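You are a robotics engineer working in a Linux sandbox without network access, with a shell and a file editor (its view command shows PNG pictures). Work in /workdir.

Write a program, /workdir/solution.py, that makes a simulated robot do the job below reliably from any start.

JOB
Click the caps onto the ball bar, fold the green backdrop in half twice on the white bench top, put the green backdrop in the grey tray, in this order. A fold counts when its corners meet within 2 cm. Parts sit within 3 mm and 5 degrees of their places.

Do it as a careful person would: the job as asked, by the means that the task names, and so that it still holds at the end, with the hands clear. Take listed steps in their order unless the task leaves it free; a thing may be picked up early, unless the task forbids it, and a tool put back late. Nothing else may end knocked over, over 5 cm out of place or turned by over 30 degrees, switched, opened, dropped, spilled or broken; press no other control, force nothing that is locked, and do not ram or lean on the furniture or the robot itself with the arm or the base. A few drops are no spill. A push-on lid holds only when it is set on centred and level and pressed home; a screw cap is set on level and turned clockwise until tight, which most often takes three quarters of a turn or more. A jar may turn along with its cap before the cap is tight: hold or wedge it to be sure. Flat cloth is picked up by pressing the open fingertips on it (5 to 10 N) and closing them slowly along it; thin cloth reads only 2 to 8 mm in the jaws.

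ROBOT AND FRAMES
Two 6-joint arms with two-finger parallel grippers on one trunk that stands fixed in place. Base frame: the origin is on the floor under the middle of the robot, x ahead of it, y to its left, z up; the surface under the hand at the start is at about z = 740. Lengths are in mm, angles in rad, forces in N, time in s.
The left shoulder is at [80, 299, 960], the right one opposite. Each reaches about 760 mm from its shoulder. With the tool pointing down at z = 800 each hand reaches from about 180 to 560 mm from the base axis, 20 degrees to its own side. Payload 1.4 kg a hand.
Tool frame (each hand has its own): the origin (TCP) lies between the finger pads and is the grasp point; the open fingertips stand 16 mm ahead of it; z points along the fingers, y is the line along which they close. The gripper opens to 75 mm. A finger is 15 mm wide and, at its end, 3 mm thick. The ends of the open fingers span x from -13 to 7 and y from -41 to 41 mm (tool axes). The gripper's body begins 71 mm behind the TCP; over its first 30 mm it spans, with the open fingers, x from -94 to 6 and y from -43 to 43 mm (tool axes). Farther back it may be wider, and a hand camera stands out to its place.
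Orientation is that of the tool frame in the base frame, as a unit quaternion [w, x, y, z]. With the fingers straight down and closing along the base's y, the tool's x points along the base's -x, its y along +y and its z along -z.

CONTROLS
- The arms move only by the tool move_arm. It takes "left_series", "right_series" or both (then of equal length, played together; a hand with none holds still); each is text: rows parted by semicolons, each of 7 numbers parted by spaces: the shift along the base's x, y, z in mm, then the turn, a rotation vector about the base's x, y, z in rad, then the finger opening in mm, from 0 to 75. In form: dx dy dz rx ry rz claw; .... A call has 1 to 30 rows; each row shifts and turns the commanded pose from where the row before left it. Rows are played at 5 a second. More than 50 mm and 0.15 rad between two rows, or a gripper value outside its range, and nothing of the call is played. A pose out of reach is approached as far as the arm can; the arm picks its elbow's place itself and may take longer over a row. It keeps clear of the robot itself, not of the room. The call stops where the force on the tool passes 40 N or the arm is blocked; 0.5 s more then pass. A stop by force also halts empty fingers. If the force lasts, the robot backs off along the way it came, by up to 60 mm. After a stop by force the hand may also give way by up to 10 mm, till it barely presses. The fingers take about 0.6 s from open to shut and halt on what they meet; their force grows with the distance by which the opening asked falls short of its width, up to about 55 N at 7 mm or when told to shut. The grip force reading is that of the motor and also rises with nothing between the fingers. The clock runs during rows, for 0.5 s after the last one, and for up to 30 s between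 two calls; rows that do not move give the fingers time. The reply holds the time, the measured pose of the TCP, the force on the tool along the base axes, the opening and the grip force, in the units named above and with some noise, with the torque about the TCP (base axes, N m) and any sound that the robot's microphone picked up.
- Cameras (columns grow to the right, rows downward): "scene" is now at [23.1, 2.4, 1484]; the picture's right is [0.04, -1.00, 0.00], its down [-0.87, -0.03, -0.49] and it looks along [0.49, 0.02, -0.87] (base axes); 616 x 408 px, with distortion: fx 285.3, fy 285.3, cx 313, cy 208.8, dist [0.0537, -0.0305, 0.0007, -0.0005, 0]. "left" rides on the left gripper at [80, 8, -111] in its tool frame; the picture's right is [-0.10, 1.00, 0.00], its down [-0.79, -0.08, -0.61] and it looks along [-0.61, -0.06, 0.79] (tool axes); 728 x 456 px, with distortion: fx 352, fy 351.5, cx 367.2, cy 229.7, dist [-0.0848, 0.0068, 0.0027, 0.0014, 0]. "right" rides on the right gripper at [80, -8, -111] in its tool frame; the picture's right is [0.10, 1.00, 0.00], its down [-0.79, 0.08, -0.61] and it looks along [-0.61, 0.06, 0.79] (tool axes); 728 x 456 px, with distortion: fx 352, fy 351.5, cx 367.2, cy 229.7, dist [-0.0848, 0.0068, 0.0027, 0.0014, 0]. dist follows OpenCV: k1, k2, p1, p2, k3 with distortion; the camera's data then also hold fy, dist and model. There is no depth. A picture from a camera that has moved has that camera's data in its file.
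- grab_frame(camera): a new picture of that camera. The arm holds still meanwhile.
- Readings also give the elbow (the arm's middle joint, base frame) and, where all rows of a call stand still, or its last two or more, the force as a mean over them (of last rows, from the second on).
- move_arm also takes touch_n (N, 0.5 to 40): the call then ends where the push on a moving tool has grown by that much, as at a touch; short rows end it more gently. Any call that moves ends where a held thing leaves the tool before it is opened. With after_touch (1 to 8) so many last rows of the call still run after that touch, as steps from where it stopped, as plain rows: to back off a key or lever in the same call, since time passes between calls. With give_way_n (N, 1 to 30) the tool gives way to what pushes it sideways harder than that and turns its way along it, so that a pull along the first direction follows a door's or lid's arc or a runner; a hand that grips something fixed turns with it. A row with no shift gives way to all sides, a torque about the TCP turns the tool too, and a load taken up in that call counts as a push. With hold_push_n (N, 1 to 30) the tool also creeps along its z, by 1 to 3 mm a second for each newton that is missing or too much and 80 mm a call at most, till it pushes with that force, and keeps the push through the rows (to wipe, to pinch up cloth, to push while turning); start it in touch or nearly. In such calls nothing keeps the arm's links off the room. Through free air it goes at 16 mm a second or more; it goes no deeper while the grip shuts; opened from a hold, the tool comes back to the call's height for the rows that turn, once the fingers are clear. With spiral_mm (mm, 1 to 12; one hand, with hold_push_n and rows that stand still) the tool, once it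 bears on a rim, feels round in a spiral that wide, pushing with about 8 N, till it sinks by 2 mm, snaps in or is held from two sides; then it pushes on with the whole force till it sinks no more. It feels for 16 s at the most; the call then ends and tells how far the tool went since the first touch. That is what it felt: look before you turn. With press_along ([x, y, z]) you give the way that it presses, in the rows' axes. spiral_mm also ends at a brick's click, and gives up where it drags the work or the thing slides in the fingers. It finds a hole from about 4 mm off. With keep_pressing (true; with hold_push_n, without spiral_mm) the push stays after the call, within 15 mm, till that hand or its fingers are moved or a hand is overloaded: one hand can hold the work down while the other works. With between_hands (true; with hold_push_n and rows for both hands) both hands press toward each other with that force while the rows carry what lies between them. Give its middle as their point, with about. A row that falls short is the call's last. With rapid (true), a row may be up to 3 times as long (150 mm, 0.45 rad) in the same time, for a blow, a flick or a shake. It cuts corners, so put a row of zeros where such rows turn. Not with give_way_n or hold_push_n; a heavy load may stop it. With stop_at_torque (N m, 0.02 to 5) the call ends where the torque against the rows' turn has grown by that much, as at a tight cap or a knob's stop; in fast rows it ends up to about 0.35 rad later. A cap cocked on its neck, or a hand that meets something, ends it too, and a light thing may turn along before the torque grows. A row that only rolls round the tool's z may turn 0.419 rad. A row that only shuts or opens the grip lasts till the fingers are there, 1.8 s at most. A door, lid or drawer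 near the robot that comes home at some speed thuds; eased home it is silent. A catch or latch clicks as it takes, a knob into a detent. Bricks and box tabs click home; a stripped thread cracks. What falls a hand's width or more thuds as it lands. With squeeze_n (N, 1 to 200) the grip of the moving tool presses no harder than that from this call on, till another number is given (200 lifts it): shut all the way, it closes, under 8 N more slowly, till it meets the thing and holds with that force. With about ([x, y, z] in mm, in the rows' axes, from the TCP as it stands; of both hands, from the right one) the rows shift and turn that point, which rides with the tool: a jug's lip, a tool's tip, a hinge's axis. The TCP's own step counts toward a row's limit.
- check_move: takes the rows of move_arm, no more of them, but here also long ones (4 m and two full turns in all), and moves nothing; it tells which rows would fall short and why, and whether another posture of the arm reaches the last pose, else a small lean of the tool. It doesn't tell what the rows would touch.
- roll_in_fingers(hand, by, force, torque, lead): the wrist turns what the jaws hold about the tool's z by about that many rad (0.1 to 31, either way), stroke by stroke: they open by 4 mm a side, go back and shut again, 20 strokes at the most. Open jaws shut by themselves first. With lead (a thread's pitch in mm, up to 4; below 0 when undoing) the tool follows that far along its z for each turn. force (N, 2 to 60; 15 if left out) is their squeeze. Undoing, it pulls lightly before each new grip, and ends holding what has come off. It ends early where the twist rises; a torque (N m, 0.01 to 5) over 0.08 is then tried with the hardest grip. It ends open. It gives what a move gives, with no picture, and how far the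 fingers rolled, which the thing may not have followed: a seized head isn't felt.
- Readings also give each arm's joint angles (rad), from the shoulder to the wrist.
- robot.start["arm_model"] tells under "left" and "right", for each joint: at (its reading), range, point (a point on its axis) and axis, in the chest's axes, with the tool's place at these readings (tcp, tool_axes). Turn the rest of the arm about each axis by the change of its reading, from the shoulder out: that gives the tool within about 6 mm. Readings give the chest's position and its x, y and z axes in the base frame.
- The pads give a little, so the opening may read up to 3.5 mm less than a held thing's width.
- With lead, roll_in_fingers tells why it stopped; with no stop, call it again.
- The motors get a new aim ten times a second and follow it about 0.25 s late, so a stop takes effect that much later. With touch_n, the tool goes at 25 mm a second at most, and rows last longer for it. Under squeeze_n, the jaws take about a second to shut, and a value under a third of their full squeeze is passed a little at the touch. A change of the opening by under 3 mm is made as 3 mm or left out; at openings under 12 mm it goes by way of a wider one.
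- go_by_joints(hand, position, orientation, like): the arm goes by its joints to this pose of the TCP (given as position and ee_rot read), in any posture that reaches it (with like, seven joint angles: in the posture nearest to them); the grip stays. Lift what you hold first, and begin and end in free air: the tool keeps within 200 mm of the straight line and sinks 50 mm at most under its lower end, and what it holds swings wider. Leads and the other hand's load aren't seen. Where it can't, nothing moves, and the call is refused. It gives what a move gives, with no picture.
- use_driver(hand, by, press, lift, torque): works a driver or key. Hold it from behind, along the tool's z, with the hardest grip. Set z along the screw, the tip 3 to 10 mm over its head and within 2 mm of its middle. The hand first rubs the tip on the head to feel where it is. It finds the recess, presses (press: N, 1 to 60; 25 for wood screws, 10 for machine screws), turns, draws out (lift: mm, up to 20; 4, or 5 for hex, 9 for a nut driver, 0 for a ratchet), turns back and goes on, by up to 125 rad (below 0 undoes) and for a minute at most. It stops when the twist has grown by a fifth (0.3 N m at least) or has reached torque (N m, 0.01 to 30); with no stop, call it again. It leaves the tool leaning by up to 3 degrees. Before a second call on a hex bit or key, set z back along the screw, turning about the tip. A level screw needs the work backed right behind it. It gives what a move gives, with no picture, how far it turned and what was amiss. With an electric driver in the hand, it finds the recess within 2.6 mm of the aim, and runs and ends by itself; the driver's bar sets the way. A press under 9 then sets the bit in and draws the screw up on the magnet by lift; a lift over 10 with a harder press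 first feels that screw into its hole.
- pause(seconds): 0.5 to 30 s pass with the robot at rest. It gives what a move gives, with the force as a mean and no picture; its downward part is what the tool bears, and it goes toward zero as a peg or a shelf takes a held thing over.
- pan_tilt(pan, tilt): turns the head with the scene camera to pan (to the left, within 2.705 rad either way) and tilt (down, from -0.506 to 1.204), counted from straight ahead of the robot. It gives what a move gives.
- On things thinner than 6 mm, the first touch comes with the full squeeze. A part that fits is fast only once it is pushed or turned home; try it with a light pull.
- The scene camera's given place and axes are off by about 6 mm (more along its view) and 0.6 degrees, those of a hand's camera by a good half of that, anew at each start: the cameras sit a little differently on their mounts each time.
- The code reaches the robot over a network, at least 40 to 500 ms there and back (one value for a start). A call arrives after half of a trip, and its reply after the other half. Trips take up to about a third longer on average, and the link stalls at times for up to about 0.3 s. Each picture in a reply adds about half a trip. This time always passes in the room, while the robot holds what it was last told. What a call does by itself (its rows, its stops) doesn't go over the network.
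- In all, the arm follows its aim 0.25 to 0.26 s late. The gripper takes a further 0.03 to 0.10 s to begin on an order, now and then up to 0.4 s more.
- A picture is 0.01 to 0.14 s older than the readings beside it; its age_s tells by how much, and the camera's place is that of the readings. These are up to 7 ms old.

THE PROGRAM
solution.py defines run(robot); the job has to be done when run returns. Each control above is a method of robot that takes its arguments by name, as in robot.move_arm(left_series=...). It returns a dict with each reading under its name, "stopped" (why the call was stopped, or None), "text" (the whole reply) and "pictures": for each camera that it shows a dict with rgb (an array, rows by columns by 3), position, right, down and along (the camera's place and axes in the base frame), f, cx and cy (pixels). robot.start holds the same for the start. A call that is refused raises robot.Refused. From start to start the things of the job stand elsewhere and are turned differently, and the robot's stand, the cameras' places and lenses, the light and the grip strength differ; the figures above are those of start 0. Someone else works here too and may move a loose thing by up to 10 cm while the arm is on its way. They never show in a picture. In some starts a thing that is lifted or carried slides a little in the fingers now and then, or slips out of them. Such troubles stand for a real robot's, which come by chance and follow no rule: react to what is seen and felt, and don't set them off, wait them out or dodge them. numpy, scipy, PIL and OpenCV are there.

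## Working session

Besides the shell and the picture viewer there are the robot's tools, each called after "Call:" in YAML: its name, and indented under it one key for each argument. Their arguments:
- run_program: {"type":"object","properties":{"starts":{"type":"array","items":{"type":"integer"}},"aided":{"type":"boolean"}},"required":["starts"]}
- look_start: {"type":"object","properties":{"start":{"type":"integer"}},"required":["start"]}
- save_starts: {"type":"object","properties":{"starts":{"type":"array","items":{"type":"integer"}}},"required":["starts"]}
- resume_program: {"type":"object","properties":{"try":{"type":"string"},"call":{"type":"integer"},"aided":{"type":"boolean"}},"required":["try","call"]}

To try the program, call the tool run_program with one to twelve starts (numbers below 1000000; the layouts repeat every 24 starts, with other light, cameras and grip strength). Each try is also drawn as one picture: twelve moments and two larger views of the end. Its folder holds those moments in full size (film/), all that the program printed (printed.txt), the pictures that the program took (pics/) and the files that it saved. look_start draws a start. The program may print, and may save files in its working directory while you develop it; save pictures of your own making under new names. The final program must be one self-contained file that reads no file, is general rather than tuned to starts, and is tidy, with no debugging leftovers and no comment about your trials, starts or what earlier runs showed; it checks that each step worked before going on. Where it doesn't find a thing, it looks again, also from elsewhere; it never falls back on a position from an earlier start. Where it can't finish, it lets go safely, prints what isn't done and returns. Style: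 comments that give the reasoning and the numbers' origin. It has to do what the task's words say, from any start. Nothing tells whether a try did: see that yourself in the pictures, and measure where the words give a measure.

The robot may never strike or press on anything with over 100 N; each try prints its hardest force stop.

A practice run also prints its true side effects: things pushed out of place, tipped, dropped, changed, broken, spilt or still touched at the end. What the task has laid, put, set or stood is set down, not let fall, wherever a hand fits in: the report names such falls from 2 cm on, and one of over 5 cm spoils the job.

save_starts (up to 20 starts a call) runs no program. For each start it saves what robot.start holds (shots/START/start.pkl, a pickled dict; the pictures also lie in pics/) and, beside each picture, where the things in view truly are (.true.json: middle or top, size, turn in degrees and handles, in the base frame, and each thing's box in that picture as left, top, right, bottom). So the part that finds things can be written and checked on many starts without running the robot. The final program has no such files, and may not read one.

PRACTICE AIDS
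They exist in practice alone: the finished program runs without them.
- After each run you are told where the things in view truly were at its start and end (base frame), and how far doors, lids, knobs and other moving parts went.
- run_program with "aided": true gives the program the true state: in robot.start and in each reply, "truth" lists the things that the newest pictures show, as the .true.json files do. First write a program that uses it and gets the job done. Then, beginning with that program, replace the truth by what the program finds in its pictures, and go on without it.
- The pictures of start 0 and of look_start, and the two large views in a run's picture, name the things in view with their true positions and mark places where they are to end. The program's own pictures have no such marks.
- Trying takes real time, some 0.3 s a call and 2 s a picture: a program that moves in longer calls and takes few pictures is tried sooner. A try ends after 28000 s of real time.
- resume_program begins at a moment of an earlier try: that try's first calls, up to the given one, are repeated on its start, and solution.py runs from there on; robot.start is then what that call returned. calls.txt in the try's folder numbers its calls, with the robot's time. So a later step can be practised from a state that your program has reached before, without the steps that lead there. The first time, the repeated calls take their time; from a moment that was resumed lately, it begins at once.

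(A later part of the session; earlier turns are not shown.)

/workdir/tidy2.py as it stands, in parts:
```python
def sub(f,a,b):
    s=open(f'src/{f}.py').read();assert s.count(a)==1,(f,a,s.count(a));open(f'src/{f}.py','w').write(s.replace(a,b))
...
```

Call:
run_program:
  starts: [13,37,61,39,14,18,2,5,15,38,42,1]
  aided: true

```text
start 13: the program ran to its end; ended at 455 s after 221 calls; force stops 0; side effects: none; picture: runs/219_start13/film.png
truly, at the start (base frame, mm): sphere cap middle [421.0, 440.0, 759.0], turned 102.0 degrees; sphere cap middle [780.0, 318.0, 759.0], turned 35.0 degrees; sphere cap middle [340.0, 428.0, 759.0], turned 155.0 degrees; sphere cap middle [630.0, 377.0, 759.0], turned 15.0 degrees; green backdrop middle [499.0, 43.0, 741.0], its own corners [[338.0, 225.0, 741.0], [354.0, -154.0, 741.0], [662.0, -140.0, 741.0], [642.0, 238.0, 742.0]], 99% lying open; white bench top top [598.0, -295.0, 740.0], turned -90.0 degrees; tray top [487.0, -348.0, 744.0], turned -90.0 degrees; ball bar middle [483.0, 290.0, 771.0], turned -90.0 degrees; grey tray middle [487.0, -348.0, 752.0], turned -90.0 degrees
truly, at the end (base frame, mm): sphere cap middle [518.0, 290.0, 783.0], turned -107.0 degrees; sphere cap middle [378.0, 290.0, 783.0], turned 158.0 degrees; sphere cap middle [588.0, 290.0, 783.0], turned -157.0 degrees; sphere cap middle [448.0, 290.0, 783.0], turned -75.0 degrees; green backdrop middle [499.0, 43.0, 741.0], its own corners [[338.0, 225.0, 741.0], [354.0, -154.0, 741.0], [662.0, -140.0, 741.0], [642.0, 238.0, 742.0]], 99% lying open; white bench top top [598.0, -295.0, 740.0], turned -90.0 degrees; tray top [487.0, -348.0, 744.0], turned -90.0 degrees; ball bar middle [483.0, 290.0, 771.0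], turned -90.0 degrees; grey tray middle [487.0, -348.0, 752.0], turned -90.0 degrees

start 37: the program ran to its end; ended at 376 s after 214 calls; force stops 0; side effects: none; picture: runs/219_start37/film.png
truly, at the start (base frame, mm): sphere cap middle [421.0, 440.0, 759.0], turned 102.0 degrees; sphere cap middle [780.0, 318.0, 759.0], turned 35.0 degrees; sphere cap middle [340.0, 428.0, 759.0], turned 155.0 degrees; sphere cap middle [630.0, 377.0, 759.0], turned 15.0 degrees; green backdrop middle [499.0, 43.0, 741.0], its own corners [[338.0, 225.0, 741.0], [354.0, -154.0, 741.0], [662.0, -140.0, 741.0], [642.0, 238.0, 742.0]], 99% lying open; white bench top top [598.0, -295.0, 740.0], turned -90.0 degrees; tray top [487.0, -348.0, 744.0], turned -90.0 degrees; ball bar middle [483.0, 290.0, 771.0], turned -90.0 degrees
truly, at the end (base frame, mm): sphere cap middle [518.0, 290.0, 783.0], turned -101.0 degrees; sphere cap middle [378.0, 290.0, 783.0], turned 170.0 degrees; sphere cap middle [588.0, 290.0, 783.0], turned -149.0 degrees; sphere cap middle [448.0, 290.0, 783.0], turned 56.0 degrees; green backdrop middle [499.0, 43.0, 741.0], its own corners [[338.0, 225.0, 741.0], [354.0, -154.0, 741.0], [662.0, -140.0, 741.0], [642.0, 238.0, 742.0]], 99% lying open; white bench top top [598.0, -295.0, 740.0], turned -90.0 degrees; tray top [487.0, -348.0, 744.0], turned -90.0 degrees; ball bar middle [483.0, 290.0, 771.0], turned -90.0 degrees; grey tray middle [487.0, -348.0, 752.0], turned -90.0 degrees

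start 61: the program ran to its end; ended at 375 s after 213 calls; force stops 0; side effects: none; picture: runs/219_start61/film.png
truly, at the start (base frame, mm): sphere cap middle [421.0, 440.0, 759.0], turned 102.0 degrees; sphere cap middle [780.0, 318.0, 759.0], turned 35.0 degrees; sphere cap middle [340.0, 428.0, 759.0], turned 155.0 degrees; sphere cap middle [630.0, 377.0, 759.0], turned 15.0 degrees; green backdrop middle [499.0, 43.0, 741.0], its own corners [[338.0, 225.0, 741.0], [354.0, -154.0, 741.0], [662.0, -140.0, 741.0], [642.0, 238.0, 742.0]], 99% lying open; white bench top top [598.0, -295.0, 740.0], turned -90.0 degrees; tray top [487.0, -348.0, 744.0], turned -90.0 degrees; ball bar middle [483.0, 290.0, 771.0], turned -90.0 degrees; grey tray middle [487.0, -348.0, 752.0], turned -90.0 degrees
truly, at the end (base frame, mm): sphere cap middle [518.0, 290.0, 783.0], turned -102.0 degrees; sphere cap middle [378.0, 290.0, 783.0], turned 169.0 degrees; sphere cap middle [588.0, 290.0, 783.0], turned -93.0 degrees; sphere cap middle [448.0, 290.0, 783.0], turned -108.0 degrees; green backdrop middle [499.0, 43.0, 741.0], its own corners [[338.0, 225.0, 741.0], [354.0, -154.0, 741.0], [662.0, -140.0, 741.0], [642.0, 238.0, 742.0]], 99% lying open; white bench top top [598.0, -295.0, 740.0], turned -90.0 degrees; tray top [487.0, -348.0, 744.0], turned -90.0 degrees; ball bar middle [483.0, 290.0, 771.0], turned -90.0 degrees; grey tray middle [487.0, -348.0, 752.0], turned -90.0 degrees

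start 39: the program ran to its end; ended at 544 s after 300 calls; force stops 0; side effects: none; picture: runs/219_start39/film.png
truly, at the start (base frame, mm): sphere cap middle [350.0, 372.0, 759.0], turned -45.0 degrees; sphere cap middle [578.0, 387.0, 759.0], turned 165.0 degrees; sphere cap middle [447.0, 442.0, 759.0], turned 16.0 degrees; sphere cap middle [781.0, 329.0, 759.0], turned -118.0 degrees; green backdrop middle [533.0, 34.0, 741.0], its own corners [[368.0, 212.0, 741.0], [393.0, -166.0, 741.0], [700.0, -145.0, 741.0], [672.0, 233.0, 742.0]], 99% lying open; white bench top top [598.0, -295.0, 740.0], turned -90.0 degrees; tray top [506.0, -340.0, 744.0], turned -98.0 degrees; ball bar middle [483.0, 290.0, 771.0], turned -90.0 degrees
truly, at the end (base frame, mm): sphere cap middle [448.0, 290.0, 783.0], turned -105.0 degrees; sphere cap middle [518.0, 290.0, 783.0], turned -96.0 degrees; sphere cap middle [588.0, 290.0, 783.0], turned -34.0 degrees; sphere cap middle [378.0, 290.0, 783.0], turned 138.0 degrees; green backdrop middle [533.0, 35.0, 741.0], its own corners [[369.0, 213.0, 741.0], [393.0, -166.0, 741.0], [700.0, -145.0, 741.0], [669.0, 235.0, 742.0]], 99% lying open; white bench top top [598.0, -295.0, 740.0], turned -90.0 degrees; tray top [506.0, -340.0, 744.0], turned -98.0 degrees; ball bar middle [483.0, 290.0, 771.0], turned -90.0 degrees; grey tray middle [506.0, -340.0, 752.0], turned -98.0 degrees; hexagon post middle [451.0, -546.0, 776.0], turned -90.0 degrees

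start 14: the program ran to its end; ended at 350 s after 216 calls; force stops 0; side effects: none; picture: runs/219_start14/film.png
truly, at the start (base frame, mm): sphere cap middle [348.0, 418.0, 759.0], turned 40.0 degrees; sphere cap middle [507.0, 416.0, 759.0], turned -142.0 degrees; sphere cap middle [647.0, 445.0, 759.0], turned -14.0 degrees; sphere cap middle [434.0, 502.0, 759.0], turned 154.0 degrees; green backdrop middle [552.0, 63.0, 741.0], its own corners [[372.0, 226.0, 741.0], [430.0, -149.0, 741.0], [734.0, -100.0, 741.0], [673.0, 273.0, 742.0]], 99% lying open; white bench top top [598.0, -245.0, 740.0], turned -90.0 degrees; tray top [507.0, -312.0, 744.0], turned -95.0 degrees; ball bar middle [483.0, 340.0, 771.0], turned -90.0 degrees; grey tray middle [507.0, -312.0, 752.0], turned -95.0 degrees
truly, at the end (base frame, mm): sphere cap middle [348.0, 418.0, 759.0], turned 40.0 degrees; sphere cap middle [507.0, 416.0, 759.0], turned -142.0 degrees; sphere cap middle [647.0, 445.0, 759.0], turned -14.0 degrees; sphere cap middle [434.0, 502.0, 759.0], turned 154.0 degrees; green backdrop middle [549.0, -279.0, 749.0], its own corners [[616.0, -200.0, 745.0], [612.0, -197.0, 769.0], [610.0, -194.0, 772.0], [616.0, -199.0, 749.0]], 24% lying open; white bench top top [598.0, -245.0, 740.0], turned -90.0 degrees; tray top [507.0, -311.0, 744.0], turned -95.0 degrees; ball bar middle [483.0, 340.0, 771.0], turned -90.0 degrees; grey tray middle [507.0, -311.0, 752.0], turned -95.0 degrees; hexagon post middle [451.0, -496.0, 776.0], turned -90.0 degrees; hexagon post middle [509.0, -496.0, 776.0], turned -90.0 degrees

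start 18: the program ran to its end; ended at 357 s after 223 calls; force stops 0; side effects: none; picture: runs/219_start18/film.png
truly, at the start (base frame, mm): sphere cap middle [361.0, 476.0, 759.0], turned -163.0 degrees; sphere cap middle [566.0, 517.0, 759.0], turned -25.0 degrees; sphere cap middle [460.0, 465.0, 759.0], turned -28.0 degrees; sphere cap middle [412.0, 550.0, 759.0], turned -141.0 degrees; green backdrop middle [544.0, 105.0, 741.0], its own corners [[374.0, 279.0, 741.0], [409.0, -99.0, 741.0], [715.0, -69.0, 741.0], [677.0, 307.0, 742.0]], 99% lying open; white bench top top [598.0, -195.0, 740.0], turned -90.0 degrees; tray top [554.0, -236.0, 744.0], turned -95.0 degrees; ball bar middle [483.0, 390.0, 771.0], turned -90.0 degrees
truly, at the end (base frame, mm): sphere cap middle [361.0, 476.0, 759.0], turned -163.0 degrees; sphere cap middle [566.0, 517.0, 759.0], turned -25.0 degrees; sphere cap middle [460.0, 465.0, 759.0], turned -28.0 degrees; sphere cap middle [412.0, 550.0, 759.0], turned -141.0 degrees; green backdrop middle [536.0, -208.0, 749.0], its own corners [[596.0, -118.0, 748.0], [602.0, -128.0, 762.0], [599.0, -123.0, 765.0], [599.0, -118.0, 750.0]], 25% lying open; white bench top top [598.0, -195.0, 740.0], turned -90.0 degrees; tray top [554.0, -236.0, 744.0], turned -95.0 degrees; ball bar middle [483.0, 390.0, 771.0], turned -90.0 degrees; hexagon post middle [451.0, -446.0, 776.0], turned -90.0 degrees; hexagon post middle [509.0, -446.0, 776.0], turned -90.0 degrees; hexagon post middle [451.0, -504.0, 776.0], turned -90.0 degrees; hexagon post middle [567.0, -446.0, 776.0], turned -90.0 degrees; grey tray middle [554.0, -236.0, 752.0], turned -95.0 degrees; hexagon post middle [509.0, -504.0, 776.0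], turned -90.0 degrees

start 2: the program ran to its end; ended at 401 s after 228 calls; force stops 0; side effects: none; picture: runs/219_start2/film.png
truly, at the start (base frame, mm): sphere cap middle [546.0, 408.0, 759.0], turned -100.0 degrees; sphere cap middle [461.0, 504.0, 759.0], turned 75.0 degrees; sphere cap middle [641.0, 464.0, 759.0], turned -38.0 degrees; sphere cap middle [444.0, 432.0, 759.0], turned -157.0 degrees; green backdrop middle [492.0, 82.0, 741.0], its own corners [[313.0, 247.0, 741.0], [368.0, -129.0, 741.0], [673.0, -83.0, 741.0], [615.0, 291.0, 742.0]], 99% lying open; white bench top top [598.0, -245.0, 740.0], turned -90.0 degrees; tray top [565.0, -274.0, 744.0], turned -85.0 degrees; ball bar middle [483.0, 340.0, 771.0], turned -90.0 degrees
truly, at the end (base frame, mm): sphere cap middle [546.0, 408.0, 759.0], turned -100.0 degrees; sphere cap middle [461.0, 504.0, 759.0], turned 75.0 degrees; sphere cap middle [641.0, 464.0, 759.0], turned -38.0 degrees; sphere cap middle [444.0, 432.0, 759.0], turned -157.0 degrees; green backdrop middle [562.0, -236.0, 750.0], its own corners [[611.0, -148.0, 745.0], [609.0, -158.0, 783.0], [608.0, -156.0, 781.0], [611.0, -148.0, 750.0]], 24% lying open; white bench top top [598.0, -245.0, 740.0], turned -90.0 degrees; tray top [566.0, -274.0, 744.0], turned -85.0 degrees; ball bar middle [483.0, 340.0, 771.0], turned -90.0 degrees; hexagon post middle [451.0, -496.0, 776.0], turned -90.0 degrees; grey tray middle [566.0, -274.0, 752.0], turned -85.0 degrees; hexagon post middle [509.0, -496.0, 776.0], turned -90.0 degrees

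start 5: the program ran to its end; ended at 367 s after 212 calls; force stops 0; side effects: none; picture: runs/219_start5/film.png
truly, at the start (base frame, mm): sphere cap middle [363.0, 367.0, 759.0], turned -75.0 degrees; sphere cap middle [568.0, 369.0, 759.0], turned -92.0 degrees; sphere cap middle [272.0, 385.0, 759.0], turned 87.0 degrees; sphere cap middle [395.0, 459.0, 759.0], turned -61.0 degrees; green backdrop middle [439.0, 30.0, 741.0], its own corners [[249.0, 182.0, 741.0], [330.0, -189.0, 741.0], [631.0, -122.0, 741.0], [546.0, 247.0, 742.0]], 99% lying open; white bench top top [498.0, -295.0, 740.0], turned -90.0 degrees; tray top [395.0, -358.0, 744.0], turned -84.0 degrees; ball bar middle [383.0, 290.0, 771.0], turned -90.0 degrees
truly, at the end (base frame, mm): sphere cap middle [363.0, 367.0, 759.0], turned -75.0 degrees; sphere cap middle [568.0, 369.0, 759.0], turned -92.0 degrees; sphere cap middle [272.0, 385.0, 759.0], turned 87.0 degrees; sphere cap middle [395.0, 459.0, 759.0], turned -61.0 degrees; green backdrop middle [413.0, -320.0, 749.0], its own corners [[455.0, -234.0, 755.0], [455.0, -231.0, 780.0], [455.0, -230.0, 754.0], [458.0, -230.0, 751.0]], 24% lying open; white bench top top [498.0, -295.0, 740.0], turned -90.0 degrees; tray top [395.0, -358.0, 744.0], turned -84.0 degrees; ball bar middle [383.0, 290.0, 771.0], turned -90.0 degrees; grey tray middle [395.0, -358.0, 752.0], turned -84.0 degrees

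start 15: the program ran to its end; ended at 369 s after 231 calls; force stops 0; side effects: none; picture: runs/219_start15/film.png
truly, at the start (base frame, mm): sphere cap middle [350.0, 372.0, 759.0], turned -45.0 degrees; sphere cap middle [578.0, 387.0, 759.0], turned 165.0 degrees; sphere cap middle [447.0, 442.0, 759.0], turned 16.0 degrees; sphere cap middle [781.0, 329.0, 759.0], turned -118.0 degrees; green backdrop middle [533.0, 34.0, 741.0], its own corners [[368.0, 212.0, 741.0], [393.0, -166.0, 741.0], [700.0, -145.0, 741.0], [672.0, 233.0, 742.0]], 99% lying open; white bench top top [598.0, -295.0, 740.0], turned -90.0 degrees; tray top [506.0, -340.0, 744.0], turned -98.0 degrees; ball bar middle [483.0, 290.0, 771.0], turned -90.0 degrees
truly, at the end (base frame, mm): sphere cap middle [350.0, 372.0, 759.0], turned -45.0 degrees; sphere cap middle [578.0, 387.0, 759.0], turned 165.0 degrees; sphere cap middle [447.0, 442.0, 759.0], turned 16.0 degrees; sphere cap middle [781.0, 329.0, 759.0], turned -118.0 degrees; green backdrop middle [546.0, -313.0, 749.0], its own corners [[615.0, -240.0, 745.0], [624.0, -236.0, 765.0], [621.0, -234.0, 762.0], [617.0, -233.0, 763.0]], 24% lying open; white bench top top [598.0, -295.0, 740.0], turned -90.0 degrees; tray top [506.0, -339.0, 744.0], turned -98.0 degrees; ball bar middle [483.0, 290.0, 771.0], turned -90.0 degrees; grey tray middle [506.0, -339.0, 752.0], turned -98.0 degrees

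start 38: the program ran to its end; ended at 390 s after 230 calls; force stops 0; side effects: none; picture: runs/219_start38/film.png
truly, at the start (base frame, mm): sphere cap middle [348.0, 418.0, 759.0], turned 40.0 degrees; sphere cap middle [507.0, 416.0, 759.0], turned -142.0 degrees; sphere cap middle [647.0, 445.0, 759.0], turned -14.0 degrees; sphere cap middle [434.0, 502.0, 759.0], turned 154.0 degrees; green backdrop middle [552.0, 63.0, 741.0], its own corners [[372.0, 226.0, 741.0], [430.0, -149.0, 741.0], [734.0, -100.0, 741.0], [673.0, 273.0, 742.0]], 99% lying open; white bench top top [598.0, -245.0, 740.0], turned -90.0 degrees; tray top [507.0, -312.0, 744.0], turned -95.0 degrees; ball bar middle [483.0, 340.0, 771.0], turned -90.0 degrees
truly, at the end (base frame, mm): sphere cap middle [348.0, 418.0, 759.0], turned 40.0 degrees; sphere cap middle [507.0, 416.0, 759.0], turned -142.0 degrees; sphere cap middle [647.0, 445.0, 759.0], turned -14.0 degrees; sphere cap middle [434.0, 502.0, 759.0], turned 154.0 degrees; green backdrop middle [540.0, -279.0, 749.0], its own corners [[594.0, -198.0, 747.0], [599.0, -197.0, 758.0], [599.0, -198.0, 753.0], [594.0, -198.0, 751.0]], 25% lying open; white bench top top [598.0, -245.0, 740.0], turned -90.0 degrees; tray top [507.0, -311.0, 744.0], turned -95.0 degrees; ball bar middle [483.0, 340.0, 771.0], turned -90.0 degrees; grey tray middle [507.0, -311.0, 752.0], turned -95.0 degrees; hexagon post middle [451.0, -496.0, 776.0], turned -90.0 degrees; hexagon post middle [509.0, -496.0, 776.0], turned -90.0 degrees

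start 42: the program ran to its end; ended at 370 s after 229 calls; force stops 0; side effects: none; picture: runs/219_start42/film.png
truly, at the start (base frame, mm): sphere cap middle [361.0, 476.0, 759.0], turned -163.0 degrees; sphere cap middle [566.0, 517.0, 759.0], turned -25.0 degrees; sphere cap middle [460.0, 465.0, 759.0], turned -28.0 degrees; sphere cap middle [412.0, 550.0, 759.0], turned -141.0 degrees; green backdrop middle [544.0, 105.0, 741.0], its own corners [[374.0, 279.0, 741.0], [409.0, -99.0, 741.0], [715.0, -69.0, 741.0], [677.0, 307.0, 742.0]], 99% lying open; white bench top top [598.0, -195.0, 740.0], turned -90.0 degrees; tray top [554.0, -236.0, 744.0], turned -95.0 degrees; ball bar middle [483.0, 390.0, 771.0], turned -90.0 degrees
truly, at the end (base frame, mm): sphere cap middle [361.0, 476.0, 759.0], turned -163.0 degrees; sphere cap middle [566.0, 517.0, 759.0], turned -25.0 degrees; sphere cap middle [460.0, 465.0, 759.0], turned -28.0 degrees; sphere cap middle [412.0, 550.0, 759.0], turned -141.0 degrees; green backdrop middle [531.0, -200.0, 749.0], its own corners [[597.0, -119.0, 745.0], [598.0, -118.0, 751.0], [594.0, -118.0, 750.0], [596.0, -118.0, 747.0]], 24% lying open; white bench top top [598.0, -195.0, 740.0], turned -90.0 degrees; tray top [554.0, -236.0, 744.0], turned -95.0 degrees; ball bar middle [483.0, 390.0, 771.0], turned -90.0 degrees; hexagon post middle [451.0, -446.0, 776.0], turned -90.0 degrees; hexagon post middle [509.0, -446.0, 776.0], turned -90.0 degrees; hexagon post middle [451.0, -504.0, 776.0], turned -90.0 degrees; grey tray middle [554.0, -236.0, 752.0], turned -95.0 degrees; hexagon post middle [567.0, -446.0, 776.0], turned -90.0 degrees

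start 1: the program ran to its end; ended at 386 s after 204 calls; force stops 0; side effects: none; picture: runs/219_start1/film.png
truly, at the start (base frame, mm): sphere cap middle [388.0, 440.0, 759.0], turned -104.0 degrees; sphere cap middle [473.0, 442.0, 759.0], turned -176.0 degrees; sphere cap middle [641.0, 232.0, 759.0], turned 90.0 degrees; sphere cap middle [644.0, 425.0, 759.0], turned -149.0 degrees; green backdrop middle [479.0, 13.0, 741.0], its own corners [[302.0, 180.0, 741.0], [352.0, -196.0, 741.0], [657.0, -154.0, 741.0], [604.0, 221.0, 742.0]], 99% lying open; white bench top top [548.0, -295.0, 740.0], turned -90.0 degrees; tray top [464.0, -370.0, 744.0], turned -88.0 degrees; ball bar middle [433.0, 290.0, 771.0], turned -90.0 degrees; grey tray middle [464.0, -370.0, 752.0], turned -88.0 degrees
truly, at the end (base frame, mm): sphere cap middle [388.0, 440.0, 759.0], turned -104.0 degrees; sphere cap middle [473.0, 442.0, 759.0], turned -176.0 degrees; sphere cap middle [641.0, 232.0, 759.0], turned 90.0 degrees; sphere cap middle [644.0, 425.0, 759.0], turned -149.0 degrees; green backdrop middle [484.0, -334.0, 749.0], its own corners [[527.0, -249.0, 745.0], [529.0, -240.0, 783.0], [526.0, -231.0, 768.0], [529.0, -246.0, 751.0]], 25% lying open; white bench top top [548.0, -295.0, 740.0], turned -90.0 degrees; tray top [464.0, -369.0, 744.0], turned -88.0 degrees; ball bar middle [433.0, 290.0, 771.0], turned -90.0 degrees; grey tray middle [464.0, -369.0, 752.0], turned -88.0 degrees
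```

```bash
cd /workdir; for s in 14 18 2 5 15 38 42 1; do echo "== $s"; grep -E "true0|slung|Tdown|jog|  end|  loc|EXC|STOP" runs/219_start$s/log.txt | tail -11 | cut -c1-150; done; for s in 13 37 61 39; do echo "== $s"; grep -E "shove|slide|roll|hook|STOP|EXC" runs/219_start$s/log.txt | cut -c1-230; done
```

```text
== 14
  true0 [542, 65, 741] [[-1, -13, 9], [-2, 0, 6], [1, -4, 2]] MAX 15 top 757.0
  slung w8.7 [537, 64, 741] [[-2, -14, 9], [-3, -1, 8], [1, -4, 2]] MAX 16 top 768.0
  Tdown [613, -222, 745] [[-4, -20, 8], [-5, -9, 5], [0, -3, 2]] MAX 21 top 785.0
  true0 [613, -222, 745] [[-4, -20, 8], [-5, -9, 5], [0, -3, 2]] MAX 21 top 768.0
  loc [ -52.   98.  -49. -100.  110. -103.  102.   96.] [156.6 198.1] true c0 [99.  92.1] ({'centre': [507.0, -312.0, 752.0], 'size': [250.0, 290.0, 2
  jog0 at2 gap26 [617, -199, 745] [[-4, -15, 9], [-5, -5, 6], [-1, 0, 2]] MAX 17 top 767.0
  jog7 at6 gap26 [617, -199, 745] [[-3, -11, 13], [-6, -4, 18], [0, 0, 4]] MAX 19 top 767.0
  jog14 at15 gap26 [617, -200, 745] [[-3, -3, 17], [-6, 3, 22], [0, 1, 4]] MAX 23 top 767.0
  jog21 at20 gap26 [617, -200, 745] [[-4, 1, 21], [-7, 6, 25], [-1, 2, 4]] MAX 26 top 770.0
  jogged [616, -200, 745] [[-4, 3, 24], [-6, 6, 27], [0, 1, 4]] MAX 28 top 772.0
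  end [616, -200, 745] [[-4, 3, 24], [-6, 6, 27], [0, 1, 4]] MAX 28 top 772.0
== 18
  true0 [513, 162, 741] [[2, -11, 8], [2, -8, 4], [1, -3, 2]] MAX 13 top 756.0
  slung w3.9 [489, 175, 741] [[1, -21, 7], [2, -8, 6], [1, -3, 2]] MAX 22 top 770.0
  Tdown [597, -143, 745] [[0, -33, 8], [0, -23, 5], [-1, -14, 3]] MAX 33 top 785.0
  true0 [597, -143, 745] [[-1, -32, 8], [0, -22, 4], [-1, -13, 3]] MAX 33 top 771.0
  loc [-120.   90. -110. -114.   44. -108.   39.   96.] [156.6 204.1] true c0 [32.5 95.5] ({'centre': [554.0, -236.0, 752.0], 'size': [250.0, 290.0, 2
  jog0 at0 gap26 [599, -118, 745] [[2, -29, 7], [2, -19, 5], [0, -10, 3]] MAX 29 top 768.0
  jog7 at7 gap26 [600, -118, 745] [[0, -23, 11], [0, -14, 11], [-2, -5, 9]] MAX 25 top 768.0
  jog14 at16 gap26 [596, -118, 745] [[4, -13, 16], [2, -7, 17], [2, 0, 8]] MAX 21 top 768.0
  jog21 at20 gap26 [596, -118, 749] [[5, -11, 13], [2, -7, 17], [3, 0, 3]] MAX 18 top 768.0
  jogged [596, -118, 748] [[6, -10, 14], [3, -5, 17], [3, 0, 2]] MAX 18 top 768.0
  end [596, -118, 748] [[6, -10, 14], [3, -5, 17], [3, 0, 2]] MAX 18 top 768.0
== 2
  true0 [520, 101, 741] [[8, -16, 8], [6, -7, 6], [1, -5, 3]] MAX 19 top 757.0
  slung w7.6 [513, 103, 741] [[7, -19, 8], [6, -7, 7], [1, -5, 3]] MAX 21 top 769.0
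  Tdown [622, -182, 745] [[3, -21, 8], [2, -12, 5], [0, -3, 3]] MAX 22 top 787.0
  true0 [622, -182, 745] [[3, -21, 8], [2, -12, 5], [0, -3, 3]] MAX 22 top 769.0
  loc [ -88.  101. -101.  -96.   55. -107.   73.   83.] [158.9 194.3] true c0 [65.8 81.3] ({'centre': [565.0, -274.0, 752.0], 'size': [250.0, 290.0, 2
  jog0 at-0 gap39 [615, -147, 745] [[4, -13, 10], [1, -6, 5], [-1, -1, 3]] MAX 16 top 768.0
  jog7 at7 gap39 [614, -148, 745] [[2, -8, 18], [0, -4, 22], [0, 0, 5]] MAX 22 top 768.0
  jog14 at14 gap39 [613, -149, 746] [[0, -1, 20], [-2, 3, 23], [-1, 1, 4]] MAX 23 top 769.0
  jog21 at24 gap39 [611, -148, 746] [[-3, -14, 37], [-3, -12, 35], [0, 0, 4]] MAX 39 top 783.0
  jogged [611, -148, 745] [[-2, -10, 38], [-3, -8, 36], [0, 0, 5]] MAX 39 top 783.0
  end [611, -148, 745] [[-2, -10, 38], [-3, -8, 36], [0, 0, 5]] MAX 39 top 783.0
== 5
  true0 [529, 74, 741] [[-5, -2, 9], [-4, 0, 4], [-1, -3, 2]] MAX 10 top 757.0
  slung w7.0 [510, 79, 741] [[-4, -4, 9], [-4, -1, 5], [1, -3, 2]] MAX 10 top 771.0
  Tdown [462, -265, 745] [[-1, -5, 8], [-5, 0, 5], [-1, -2, 2]] MAX 9 top 787.0
  true0 [462, -265, 745] [[0, -7, 9], [-4, 0, 5], [-1, -2, 2]] MAX 11 top 773.0
  loc [ -76.   71.  -48. -135.  103. -116.   79.   85.] [154.3 204.9] true c0 [77.5 83.1] ({'centre': [395.0, -358.0, 752.0], 'size': [250.0, 290.0, 2
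  jog0 at0 gap37 [460, -229, 745] [[-1, -5, 10], [-5, -1, 6], [-1, -1, 3]] MAX 11 top 768.0
  jog7 at7 gap37 [460, -229, 745] [[-3, -3, 21], [-4, -1, 5], [-1, -1, 2]] MAX 21 top 767.0
  jog14 at15 gap37 [459, -229, 745] [[-2, -4, 29], [-3, -1, 5], [0, -1, 2]] MAX 29 top 774.0
  jog21 at21 gap37 [456, -234, 753] [[2, -2, 24], [0, 4, 1], [2, 5, -2]] MAX 26 top 777.0
  jogged [455, -234, 755] [[0, 3, 25], [0, 4, -1], [3, 4, -4]] MAX 29 top 780.0
  end [455, -234, 755] [[0, 3, 25], [0, 4, -1], [3, 4, -4]] MAX 29 top 780.0
== 15
  true0 [519, 88, 741] [[5, -11, 9], [5, -5, 5], [-1, -3, 2]] MAX 15 top 756.0
  slung w5.4 [496, 101, 741] [[5, -13, 9], [5, -4, 6], [0, -2, 2]] MAX 16 top 772.0
  Tdown [617, -240, 745] [[1, -27, 8], [1, -19, 5], [-3, -15, 3]] MAX 28 top 787.0
  true0 [617, -240, 745] [[1, -27, 9], [1, -18, 5], [-3, -15, 3]] MAX 28 top 776.0
  loc [-59. 105. -44. -90. 109. -87. 104. 114.] [158.2 198.3] true c0 [ 98.2 114.5] ({'centre': [506.0, -340.0, 752.0], 'size': [250.0, 290.0, 25.0], 
  jog0 at-4 gap8 [618, -238, 745] [[0, -26, 10], [0, -18, 4], [-3, -15, 3]] MAX 27 top 775.0
  jog7 at6 gap8 [618, -233, 745] [[1, -20, 10], [1, -13, 8], [-3, -10, 7]] MAX 22 top 772.0
  jog14 at17 gap8 [615, -239, 745] [[7, -3, 11], [5, 4, 7], [0, 7, 7]] MAX 13 top 771.0
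  jog21 at21 gap8 [614, -237, 745] [[8, 0, 13], [5, 3, 14], [0, 5, 13]] MAX 15 top 771.0
  jogged [615, -240, 745] [[9, 4, 20], [6, 6, 17], [2, 7, 18]] MAX 22 top 770.0
  end [615, -240, 745] [[9, 4, 20], [6, 6, 17], [2, 7, 18]] MAX 22 top 770.0
== 38
  true0 [538, 68, 741] [[5, -8, 7], [6, -4, 4], [-1, -2, 2]] MAX 11 top 757.0
  slung w8.4 [530, 68, 741] [[6, -7, 7], [7, -3, 4], [0, -2, 2]] MAX 11 top 770.0
  Tdown [589, -223, 745] [[6, -1, 7], [6, 0, 4], [-1, -2, 2]] MAX 9 top 787.0
  true0 [589, -223, 745] [[6, -5, 7], [6, 0, 4], [-1, -3, 2]] MAX 10 top 766.0
  loc [ -73.   66.  -38. -113.  117.  -99.   87.   94.] [158.9 189.3] true c0 [79.1 89.8] ({'centre': [507.0, -312.0, 752.0], 'size': [250.0, 290.0, 2
  jog0 at2 gap28 [593, -197, 745] [[7, 0, 7], [5, 0, 4], [0, 0, 2]] MAX 9 top 765.0
  jog7 at8 gap28 [594, -197, 745] [[7, 0, 8], [6, 0, 3], [1, 0, 2]] MAX 10 top 765.0
  jog14 at13 gap28 [595, -197, 745] [[6, 0, 10], [5, 0, 5], [0, 0, 3]] MAX 11 top 766.0
  jog21 at21 gap28 [595, -198, 747] [[5, 1, 10], [4, 1, 5], [0, 0, 3]] MAX 11 top 770.0
  jogged [594, -198, 747] [[5, 1, 11], [5, 0, 6], [0, 0, 4]] MAX 12 top 771.0
  end [594, -198, 747] [[5, 1, 11], [5, 0, 6], [0, 0, 4]] MAX 12 top 771.0
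== 42
  true0 [517, 163, 741] [[-2, -2, 7], [-3, 2, 5], [1, -4, 2]] MAX 7 top 757.0
  slung w7.8 [511, 168, 741] [[-2, -4, 8], [-3, 1, 6], [1, -4, 2]] MAX 9 top 770.0
  Tdown [595, -160, 745] [[0, -7, 7], [-3, 2, 5], [0, -4, 2]] MAX 9 top 787.0
  true0 [595, -160, 745] [[0, -8, 7], [-3, 2, 5], [0, -4, 2]] MAX 10 top 768.0
  loc [-119.   77. -114. -121.   44. -118.   40.   78.] [158.5 197.1] true c0 [29.9 74.1] ({'centre': [554.0, -236.0, 752.0], 'size': [250.0, 290.0, 2
  jog0 at-1 gap44 [596, -118, 745] [[0, -3, 7], [-3, 0, 5], [0, 0, 2]] MAX 7 top 766.0
  jog7 at11 gap44 [596, -118, 745] [[1, 0, 6], [-2, 0, 4], [0, 0, 1]] MAX 6 top 766.0
  jog14 at14 gap44 [596, -118, 745] [[1, 0, 6], [-2, 0, 3], [0, 0, 1]] MAX 6 top 767.0
  jog21 at20 gap44 [596, -119, 745] [[1, 1, 6], [-3, 1, 4], [0, 1, 2]] MAX 6 top 767.0
  jogged [597, -119, 745] [[1, 1, 6], [-3, 1, 5], [-1, 1, 2]] MAX 6 top 766.0
  end [597, -119, 745] [[1, 1, 6], [-3, 1, 5], [-1, 1, 2]] MAX 6 top 766.0
== 1
  true0 [501, 54, 741] [[4, -4, 10], [4, 1, 5], [0, -2, 2]] MAX 11 top 756.0
  slung w7.4 [492, 55, 741] [[5, -4, 10], [4, 1, 5], [0, -2, 2]] MAX 11 top 771.0
  Tdown [530, -278, 745] [[6, -4, 9], [2, 2, 6], [0, -3, 2]] MAX 11 top 789.0
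  true0 [530, -278, 745] [[6, -5, 9], [2, 1, 6], [0, -3, 2]] MAX 11 top 768.0
  loc [ -82.   62.  -43. -131.  113. -105.   78.   89.] [159.9 197.4] true c0 [73.1 91.9] ({'centre': [464.0, -369.0, 752.0], 'size': [250.0, 290.0, 2
  jog0 at1 gap33 [530, -246, 745] [[5, -4, 11], [1, 0, 6], [-1, -2, 3]] MAX 12 top 768.0
  jog7 at6 gap33 [530, -246, 745] [[5, -2, 18], [2, 0, 5], [0, 0, 4]] MAX 18 top 768.0
  jog14 at13 gap33 [530, -246, 745] [[1, -6, 30], [2, 0, 10], [-2, 0, 7]] MAX 30 top 775.0
  jog21 at21 gap33 [528, -247, 745] [[3, -7, 34], [1, 1, 9], [-2, 1, 7]] MAX 34 top 779.0
  jogged [527, -249, 745] [[2, 9, 38], [-1, 18, 23], [2, 3, 6]] MAX 39 top 783.0
  end [527, -249, 745] [[2, 9, 38], [-1, 18, 23], [2, 3, 6]] MAX 39 top 783.0
== 13
  shove [(np.float64(-48.3), 'plan_roll', array([-0.6,  0.8])), (np.float64(-36.6), 'plan_slide', array([-0.8, -0.6]))]
  slide [-0.8 -0.6  0. ] 2.1339020629369365 [170.  58.   0.]
  hook t 372.9 [756.3 304.5 793.7] e [ 5.  -3.5  8.6] [-0.2 -1.3 -0.3] F [-1.4  0.8  2.7] w 29.9 [([780.0, 318.0, 759.0], 35.0, 90)]
  shoved t 379.6 [702.  280.2 762.8] e [-12.6  -1.6 -20.8] [ 0.1  3.7 -0.3] F [12.8 -1.1 -4.1] w 29.9 [([744.0, 303.0, 765.0], -171.0, 0)]
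== 37
  shove [(np.float64(-48.7), 'plan_roll', array([-0.6,  0.8])), (np.float64(-37.1), 'plan_slide', array([-0.8, -0.6]))]
  slide [-0.8 -0.6  0. ] 1.6737788908007118 [170.  58.   0.]
  hook t 311.4 [752.8 303.6 782.3] e [ 1.  -2.2 -3.2] [ 0.  -0.1  0. ] F [-9.   1.3  3.4] w 30.0 [([780.0, 318.0, 759.0], -55.0, 90)]
  shoved t 317.3 [703.  280.8 761.1] e [-12.9   1.  -22.1] [ 0.4  3.6 -0. ] F [11.2 -0.2 -4.6] w 30.0 [([749.0, 305.0, 765.0], -160.0, 0)]
== 61
  shove [(np.float64(-48.4), 'plan_roll', array([-0.6,  0.8])), (np.float64(-36.8), 'plan_slide', array([-0.8, -0.6]))]
  slide [-0.8 -0.6  0. ] 2.465988237037095 [170.  58.   0.]
  hook t 309.8 [749.7 304.2 785.7] e [-1.1 -0.3  0.3] [-0.1  0.3 -0.1] F [-9.2  0.6  3.8] w 30.2 [([780.0, 318.0, 759.0], 35.0, 90)]
  shoved t 315.7 [699.8 281.2 761. ] e [-14.9   2.6 -22.4] [ 0.1  4.  -0.3] F [12.  -0.9 -3.2] w 29.5 [([747.0, 303.0, 765.0], -161.0, 0)]
== 39
  shove [(np.float64(-49.4), 'plan_roll', array([-0.9,  0.5])), (np.float64(-86.4), 'plan_slide', array([-0.5, -0.9]))]
  roll [-0.9  0.5  0. ] 3.1240702980894426 34.0 -12.0 30.0 [ 12.4  70.  -60. ]
  hook t 302.4 [796.3 306.5 793.1] e [ 6.2  3.7 12.1] [-0.1 -1.7  0.1] F [2.3 0.4 2.6] w 0.0 [([781.0, 329.0, 759.0], -118.0, 90)]
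  shoved t 308.4 [740.5 328.5 785.9] e [ 3.4 -2.8  4.8] [-0.1 -1.1 -0.3] F [12.  -0.7 -6.2] w 0.0 [([762.0, 342.0, 759.0], 151.0, 90)]
  shove [(np.float64(-43.2), 'plan_roll', array([-0.9,  0.5])), (np.float64(-55.4), 'plan_slide', array([-0.5, -0.9]))]
  roll [-0.9  0.5  0. ] 1.1893705762764348 34.0 -12.0 24.0 [ 3.5 66.  60. ]
  hook t 334.8 [772.3 314.3 773.1] e [ 0.9  1.1 -2.8] [-0.1  0.3 -0.1] F [-14.7   1.6   5.4] w 0.0 [([759.0, 343.0, 759.0], 151.0, 90)]
  shoved t 340.8 [725.6 338.9 785.1] e [6.9 1.1 9.2] [ 0.3 -1.9 -0.2] F [10.9 -1.4 -5. ] w 0.0 [([740.0, 356.0, 759.0], 144.0, 90)]
  shove [(np.float64(-39.4), 'plan_roll', array([-0.8,  0.6])), (np.float64(-35.5), 'plan_slide', array([-0.6, -0.8]))]
  slide [-0.6 -0.8 -0. ] 3.24208584680116 [170.  60.   0.]
  hook t 362.6 [725.1 338.  794.1] e [ 8.1 -3.   9.1] [-0.2 -2.1 -0.3] F [ 0.9 -1.   4.2] w 29.9 [([741.0, 358.0, 759.0], 144.0, 90)]
  shoved t 368.8 [683.4 305.3 764.3] e [ -7.2   0.9 -20.3] [-0.2  2.9 -0.7] F [11.8 -0.5 -3.9] w 29.9 []
  shove [(np.float64(-41.1), 'plan_roll', array([-0.8,  0.6])), (np.float64(-37.1), 'plan_slide', array([-0.6, -0.8]))]
  slide [-0.6 -0.8 -0. ] -1.3912872244840848 [165.  60.   0.]
  hook t 391.2 [748.5 335.6 826.5] e [22.7 -2.4 41.8] [ 0.5 -7.5  0.3] F [-6.2 -0.9  7. ] w 30.1 [([752.0, 351.0, 759.0], 144.0, 90)]
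  shoved t 397.2 [692.4 302.3 763.6] e [ -7.5   0.9 -21.1] [-0.3  3.1 -0.9] F [15.7 -1.7 -4.3] w 29.9 [([726.0, 337.0, 765.0], 102.0, 180)]
STOPPED a pose was out of reach
```

```bash
cd /workdir && cat > t90.py <<'EOF'
import glob,re,ast,numpy as np
rows=[]
for d in sorted(glob.glob('runs/2[01][0-9]_*')):
    n=int(d[5:8])
    if n<202:continue
    try:L=[l.strip() for l in open(d+'/log.txt')]
    except:continue
    def pr(l):
        m=re.search(r'(\[\d+, -?\d+, \d+\]) (\[\[.*\]\]) MAX',l);return m and (np.array(eval(m[1])),np.array(eval(m[2])))
    for i,l in enumerate(L):
        if l.startswith('slung') and pr(l):
            b=[pr(x) for x in L[:i] if x.startswith('true') and pr(x)][-1];s=pr(l)
            a=[pr(x) for x in L[i:] if x.startswith(('true0','Tdown')) and pr(x)]
            w=float(re.search(r'w([\d.]+)',l)[1]);bite=[x for x in L[:i] if x.startswith('bite')][-1].split()[1][:4]
            sv=[x for x in L[:i] if x.startswith('survey')][-1]
            prs=[x for x in L[:i] if x.startswith('press')][-1]
            top=[x for x in L[:i] if x.startswith('true')][-1].split()[-1]
            a=a[0] if a and n>=207 else None
            rows.append((w,f"{d[5:].replace('_start','/'):8s} w{w} b{bite} top{top[:3]} c1,2 {b[1][0][1]:3d},{b[1][1][1]:3d} move{(s[0]-b[0])[:2]} shut {s[1][0][1]-b[1][0][1]:3d} "+(f"loss {a[1][0][1]-b[1][0][1]:3d},{a[1][1][1]-b[1][1][1]:3d},{a[1][2][1]-b[1][2][1]:3d}" if a else '')+' '+re.sub(r'\s+',' ',prs[11:])[:48]))
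            break
for w,r in sorted(rows):
    if 'loss' in r or w<6.6:print(r)
print(len(rows),np.mean([w<6.6 for w,r in rows]))
EOF
python3 t90.py; grep -n "" runs/218_start231/calls.txt | tail -22 | cut -c1-120
```

```text
207/105  w3.4 b55.5 top757 c1,2  -4, -3 move[-9 -1] shut  -2 loss -13, -3, -2  [-1.8 1.6 0.3] [-0.6 -0. 0.3] 18.1
209/144  w3.6 b54.6 top762 c1,2  17, 12 move[-10   5] shut  -5 loss -13,-14,-18  [-3.8 -0.2 -2.1] [-0.7 0.6 0.3] 17.9
209/173  w3.6 b55.0 top757 c1,2  -8, -5 move[-33  15] shut   0 loss  -4,  2,  0  [-0.2 0.8 2.2] [-0.3 0.1 0.1] 19.0
206/92   w3.7 b53.4 top756 c1,2  -8, -3 move[-25  12] shut  -2   [-3.6 -1.1 2.4] [-0.6 0.1 0.2] 20.4
204/70   w3.8 b54.3 top756 c1,2  -9, -2 move[-35   3] shut  -4   [ 0.9 -3.9 0.8] [-1.1 -0.6 -0.3] 19.3
219/18   w3.9 b52.0 top756 c1,2 -11, -8 move[-24  13] shut -10 loss -22,-15,-11  [-3.5 -4.2 0.9] [-0.8 0.5 -0.2] 19.6
205/79   w4.3 b50.3 top761 c1,2  -2,  8 move[-7  0] shut  -1   [-4.8 -0.1 1.3] [-0.2 0.5 0.2] 19.1
204/57   w4.4 b55.9 top757 c1,2  -9, -5 move[-37  11] shut   0   [-1.2 -0.1 0.3] [-0.5 0.2 0.1] 19.6
205/83   w4.4 b50.7 top756 c1,2  -4, -2 move[ 2 -3] shut   0   [-3.5 -1.8 1.5] [-0.3 0.4 0.1] 19.7
202/40   w4.8 b52.3 top758 c1,2  -2,  0 move[ -7 -12] shut  -2   [-0.4 -0.8 -1.2] [-0.5 0. 0.2] 17.9
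207/114  w5.1 b52.5 top757 c1,2  -4, -1 move[-25  10] shut  -4 loss -32,-24,-17  [-2.5 -1.9 0.7] [-0.5 0.3 0.1] 19.1
206/91   w5.2 b53.9 top757 c1,2  -8,  0 move[-6  0] shut   0   [-1.6 -3.4 0.9] [-0.6 0.6 -0.2] 18.9
219/15   w5.4 b54.1 top756 c1,2 -11, -5 move[-23  13] shut  -2 loss -16,-14,-12  [-2. -3.1 1.6] [-0.5 0.2 -0.2] 20.0
202/45   w5.9 b52.9 top760 c1,2  -3,  5 move[-16  -4] shut  -7   [-5.5 0.2 -3.1] [-0.2 1.2 0.3] 17.7
207/100  w5.9 b55.4 top757 c1,2  -7, -1 move[-4  8] shut  -1 loss  -7,  0,  0  [-0.1 0.1 3.4] [-0.4 0.1 -0.1] 21.4
208/125  w5.9 b54.7 top755 c1,2  -7, -3 move[-11   9] shut  -4 loss  -9, -3,  0  [-1. -0. 2.8] [-0.5 -0.1 0.4] 20.2
206/90   w6.0 b54.2 top756 c1,2 -11, -2 move[-24   4] shut   0   [-2.4 -3.7 2.3] [-0.7 0.3 -0.1] 19.3
204/68   w6.1 b53.5 top757 c1,2   1,  2 move[-13   5] shut  -1   [-1.6 0.3 2.1] [-0.5 0.2 0.2] 19.8
202/28   w6.2 b54.8 top757 c1,2 -11, -4 move[-24  -8] shut -14   [-3.6 -1.4 -1.3] [-0.2 0.7 0.1] 19.0
202/42   w6.2 b53.4 top758 c1,2 -13, -8 move[-5 -1] shut  -2   [-0.2 0.4 2.3] [-0.2 -0.3 0.1] 19.4
206/87   w6.2 b55.4 top757 c1,2  -4, -1 move[-10 -11] shut  -2   [-0. -1.2 1.2] [-0.5 0.5 -0. ] 18.4
202/38   w6.3 b53.8 top756 c1,2 -10, -4 move[-30   8] shut   0   [-3.3 1. 2.1] [-0.5 0.3 0.6] 19.9
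205/76   w6.4 b52.7 top761 c1,2   0,  6 move[-7  1] shut  -2   [-2.2 -0.3 2.2] [-0.1 0.5 0.1] 19.9
207/98   w6.4 b54.6 top762 c1,2  -3,  8 move[ -2 -10] shut  -1 loss -14,-15, -3  [-1.1 -4.5 -0.1] [-1. -0. -0.1] 20.9
208/142  w6.9 b52.6 top759 c1,2  -6,  2 move[-5 -6] shut   0 loss   0,  0,  0  [-4. -4.8 -0. ] [-1.3 0.6 0.1] 20.2
219/5    w7.0 b55.9 top757 c1,2  -2,  0 move[-19   5] shut  -2 loss  -3,  0,  1  [-0.2 0.6 2.7] [-0.2 -0.1 0.1] 19.0
219/1    w7.4 b55.0 top756 c1,2  -4,  1 move[-9  1] shut   0 loss   0,  1, -1  [-1.1 0.6 1.8] [-0.3 0.1 0.2] 18.5
209/149  w7.5 b53.4 top762 c1,2  -7,  5 move[-13   6] shut  -1 loss   1, -2,  0  [-1.2 -1.4 5.3] [-0.3 0. -0.1] 21.6
207/107  w7.6 b53.7 top757 c1,2  -4,  0 move[-6  0] shut  -2 loss  -5,  6,  2  [-2.1 -3.1 -0.3] [-0.3 0.7 -0.3] 20.3
208/104  w7.6 b53.5 top767 c1,2  -2, 14 move[-14 -12] shut   1 loss  -3, -6, -9  [-1.3 -3.4 -3.5] [-1.8 0.3 -0.2] 18.7
219/2    w7.6 b54.2 top757 c1,2 -16, -7 move[-7  2] shut  -3 loss  -5, -5,  2  [-3.1 -1.4 0.1] [-1.1 0.3 -0. ] 18.8
207/96   w7.8 b55.2 top769 c1,2   8,  5 move[-6 -4] shut   1 loss  10,  7, -3  [-2.4 -1.1 -1.2] [-0.8 0.8 0.2] 18.7
208/121  w7.8 b55.6 top756 c1,2  -9, -6 move[-12   4] shut  -6 loss -12, -4,  1  [-2.4 -1.5 0.7] [ 0. 0.5 -0. ] 21.2
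219/42   w7.8 b55.7 top757 c1,2  -2,  2 move[-6  5] shut  -2 loss  -5,  0,  0  [-2.2 -0. 1.9] [-0.8 0.1 0.2] 19.1
209/153  w7.9 b53.9 top773 c1,2   1, 12 move[-13   3] shut  -1 loss   4,  0, -3  [-3.4 -3.2 -0.7] [-1.3 0.5 -0. ] 19.7
207/104  w8.2 b53.5 top763 c1,2  -4, 12 move[-9 -8] shut   3 loss   6,  2,  8  [-1.3 -0.7 -3.7] [-0.9 0.2 0.2] 19.4
208/126  w8.2 b54.8 top760 c1,2  -2,  6 move[-4 -7] shut   0 loss  -8, -6,  0  [-5.3 -0.1 -2.4] [-0.6 0.6 0.2] 17.6
208/143  w8.2 b53.6 top757 c1,2  -2,  0 move[-8 -6] shut  -1 loss  -2,  0, -1  [-0.4 -1.6 -0.8] [-0.6 0.1 -0.4] 19.1
207/97   w8.3 b53.4 top759 c1,2  -3,  3 move[-8  1] shut   0 loss -10, -2,  1  [-1.3 1.1 0.4] [-0.8 -0.5 0.5] 19.5
209/146  w8.3 b53.6 top756 c1,2   0,  3 move[-5 -6] shut  -1 loss  -3, -3, -1  [-3.3 -1.9 0.4] [-0.5 0.1 0.2] 20.2
207/99   w8.4 b55.5 top757 c1,2  -4,  0 move[-18  -4] shut  -1 loss -22,-10,  3  [-4.4 -1.4 -1.1] [-0.5 0.1 0.3] 18.9
208/130  w8.4 b54.5 top758 c1,2  -6,  2 move[-7  0] shut   0 loss  -3, -1,  0  [-1.6 -1.1 1.5] [-0.7 0.2 -0.1] 19.9
208/96   w8.4 b54.7 top759 c1,2  -1,  8 move[-6  2] shut   0 loss  -1, -2, -1  [-0.8 -0.2 -0.8] [-0.8 0.2 -0. ] 19.6
209/152  w8.4 b54.9 top756 c1,2  -4,  0 move[-6 -7] shut   0 loss  -4,  1,  0  [-1.6 -0.6 -2.3] [-0.2 0.5 0.1] 16.9
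209/174  w8.4 b54.8 top758 c1,2   1,  3 move[-6 -7] shut   0 loss  -5, -2, -1  [-4.6 -0.6 -2.2] [-0.5 0.6 0.1] 18.9
219/38   w8.4 b55.0 top757 c1,2  -8, -4 move[-8  0] shut   1 loss   7,  4,  0  [-1.4 0.6 1.9] [-0.6 0.4 0.2] 19.9
207/118  w8.5 b54.2 top760 c1,2   6, 12 move[-7 -3] shut   0 loss  14, 14,  8  [-4. -1.5 1.1] [-0.9 0.5 -0. ] 19.3
208/123  w8.5 b53.7 top771 c1,2  -3, 11 move[-7 -8] shut   0 loss   2,  1,  1  [-1.8 -3.9 -1.8] [-0.8 -0. -0.2] 19.6
208/127  w8.5 b54.5 top761 c1,2  -8,  2 move[-8 -5] shut   0 loss   1, -1,  1  [-2.4 0.2 0. ] [-0.5 0.4 0.3] 18.4
207/101  w8.6 b54.9 top757 c1,2  -6,  0 move[-12   1] shut   0 loss -20, -4,  2  [ 0.5 -1. 2.2] [-0.3 0. -0.2] 18.8
207/102  w8.6 b54.3 top758 c1,2  -3,  0 move[ -5 -10] shut   0 loss -13, -2, -4  [-6.5 0.5 -1.7] [-0.5 0.8 0.3] 17.3
208/141  w8.6 b54.4 top761 c1,2  -4,  3 move[-9  1] shut   0 loss  -3,  0,  1  [-3.7 2.2 -1.9] [-0.5 0.2 0.5] 17.8
209/159  w8.6 b53.7 top756 c1,2  -9, -2 move[-6 -1] shut  -4 loss -10, -6,  0  [-3.6 0.3 -0.7] [-0.7 0.5 0.3] 17.7
209/161  w8.6 b54.2 top756 c1,2   0,  2 move[-6 -6] shut  -1 loss  -5,  1,  1  [-3.2 -1. -2.6] [-0.5 0.2 0.4] 17.6
209/150  w8.7 b53.9 top761 c1,2  -4,  3 move[-8 -6] shut   1 loss   4,  3,  1  [-4.4 -0.9 -2.7] [-0.4 0.9 0.3] 17.3
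219/14   w8.7 b54.5 top757 c1,2 -13,  0 move[-5 -1] shut  -1 loss  -7, -9,  1  [-3.9 -1. 2.6] [-0.5 0. 0.1] 20.0
209/168  w8.8 b54.1 top760 c1,2   1,  6 move[-9 -4] shut   0 loss  -2, -2, -1  [-2.9 -2.3 -0.9] [-1.1 0.4 0.2] 19.4
208/140  w9.9 b54.4 top773 c1,2  -1, 12 move[-5  1] shut  -1 loss   4,  0, -2  [-1.6 -2.9 0. ] [-0.9 0.5 -0.3] 18.6
209/185  w9.9 b53.5 top773 c1,2   1, 17 move[-5 -1] shut  -1 loss  -7, -3, -1  [-3.8 -0. -0.9] [-0.3 0.3 0.5] 19.6
103 0.23300970873786409
393:393 778.2 s move_arm
394:394 778.6 s check_move
395:395 782.8 s move_arm
396:396 783.1 s grab_frame
397:397 783.7 s check_move
398:398 787.1 s move_arm
399:399 787.5 s grab_frame
400:400 790.2 s move_arm
401:401 791.5 s move_arm
402:402 792.7 s move_arm
403:403 794.0 s move_arm
404:404 796.0 s move_arm
405:405 796.4 s grab_frame
406:406 800.3 s move_arm
407:407 808.0 s move_arm
408:408 814.9 s move_arm
409:409 817.8 s move_arm
410:410 819.0 s move_arm
411:411 821.2 s move_arm
412:412 821.6 s check_move
413:413 825.7 s move_arm
414:414 826.0 s grab_frame
```

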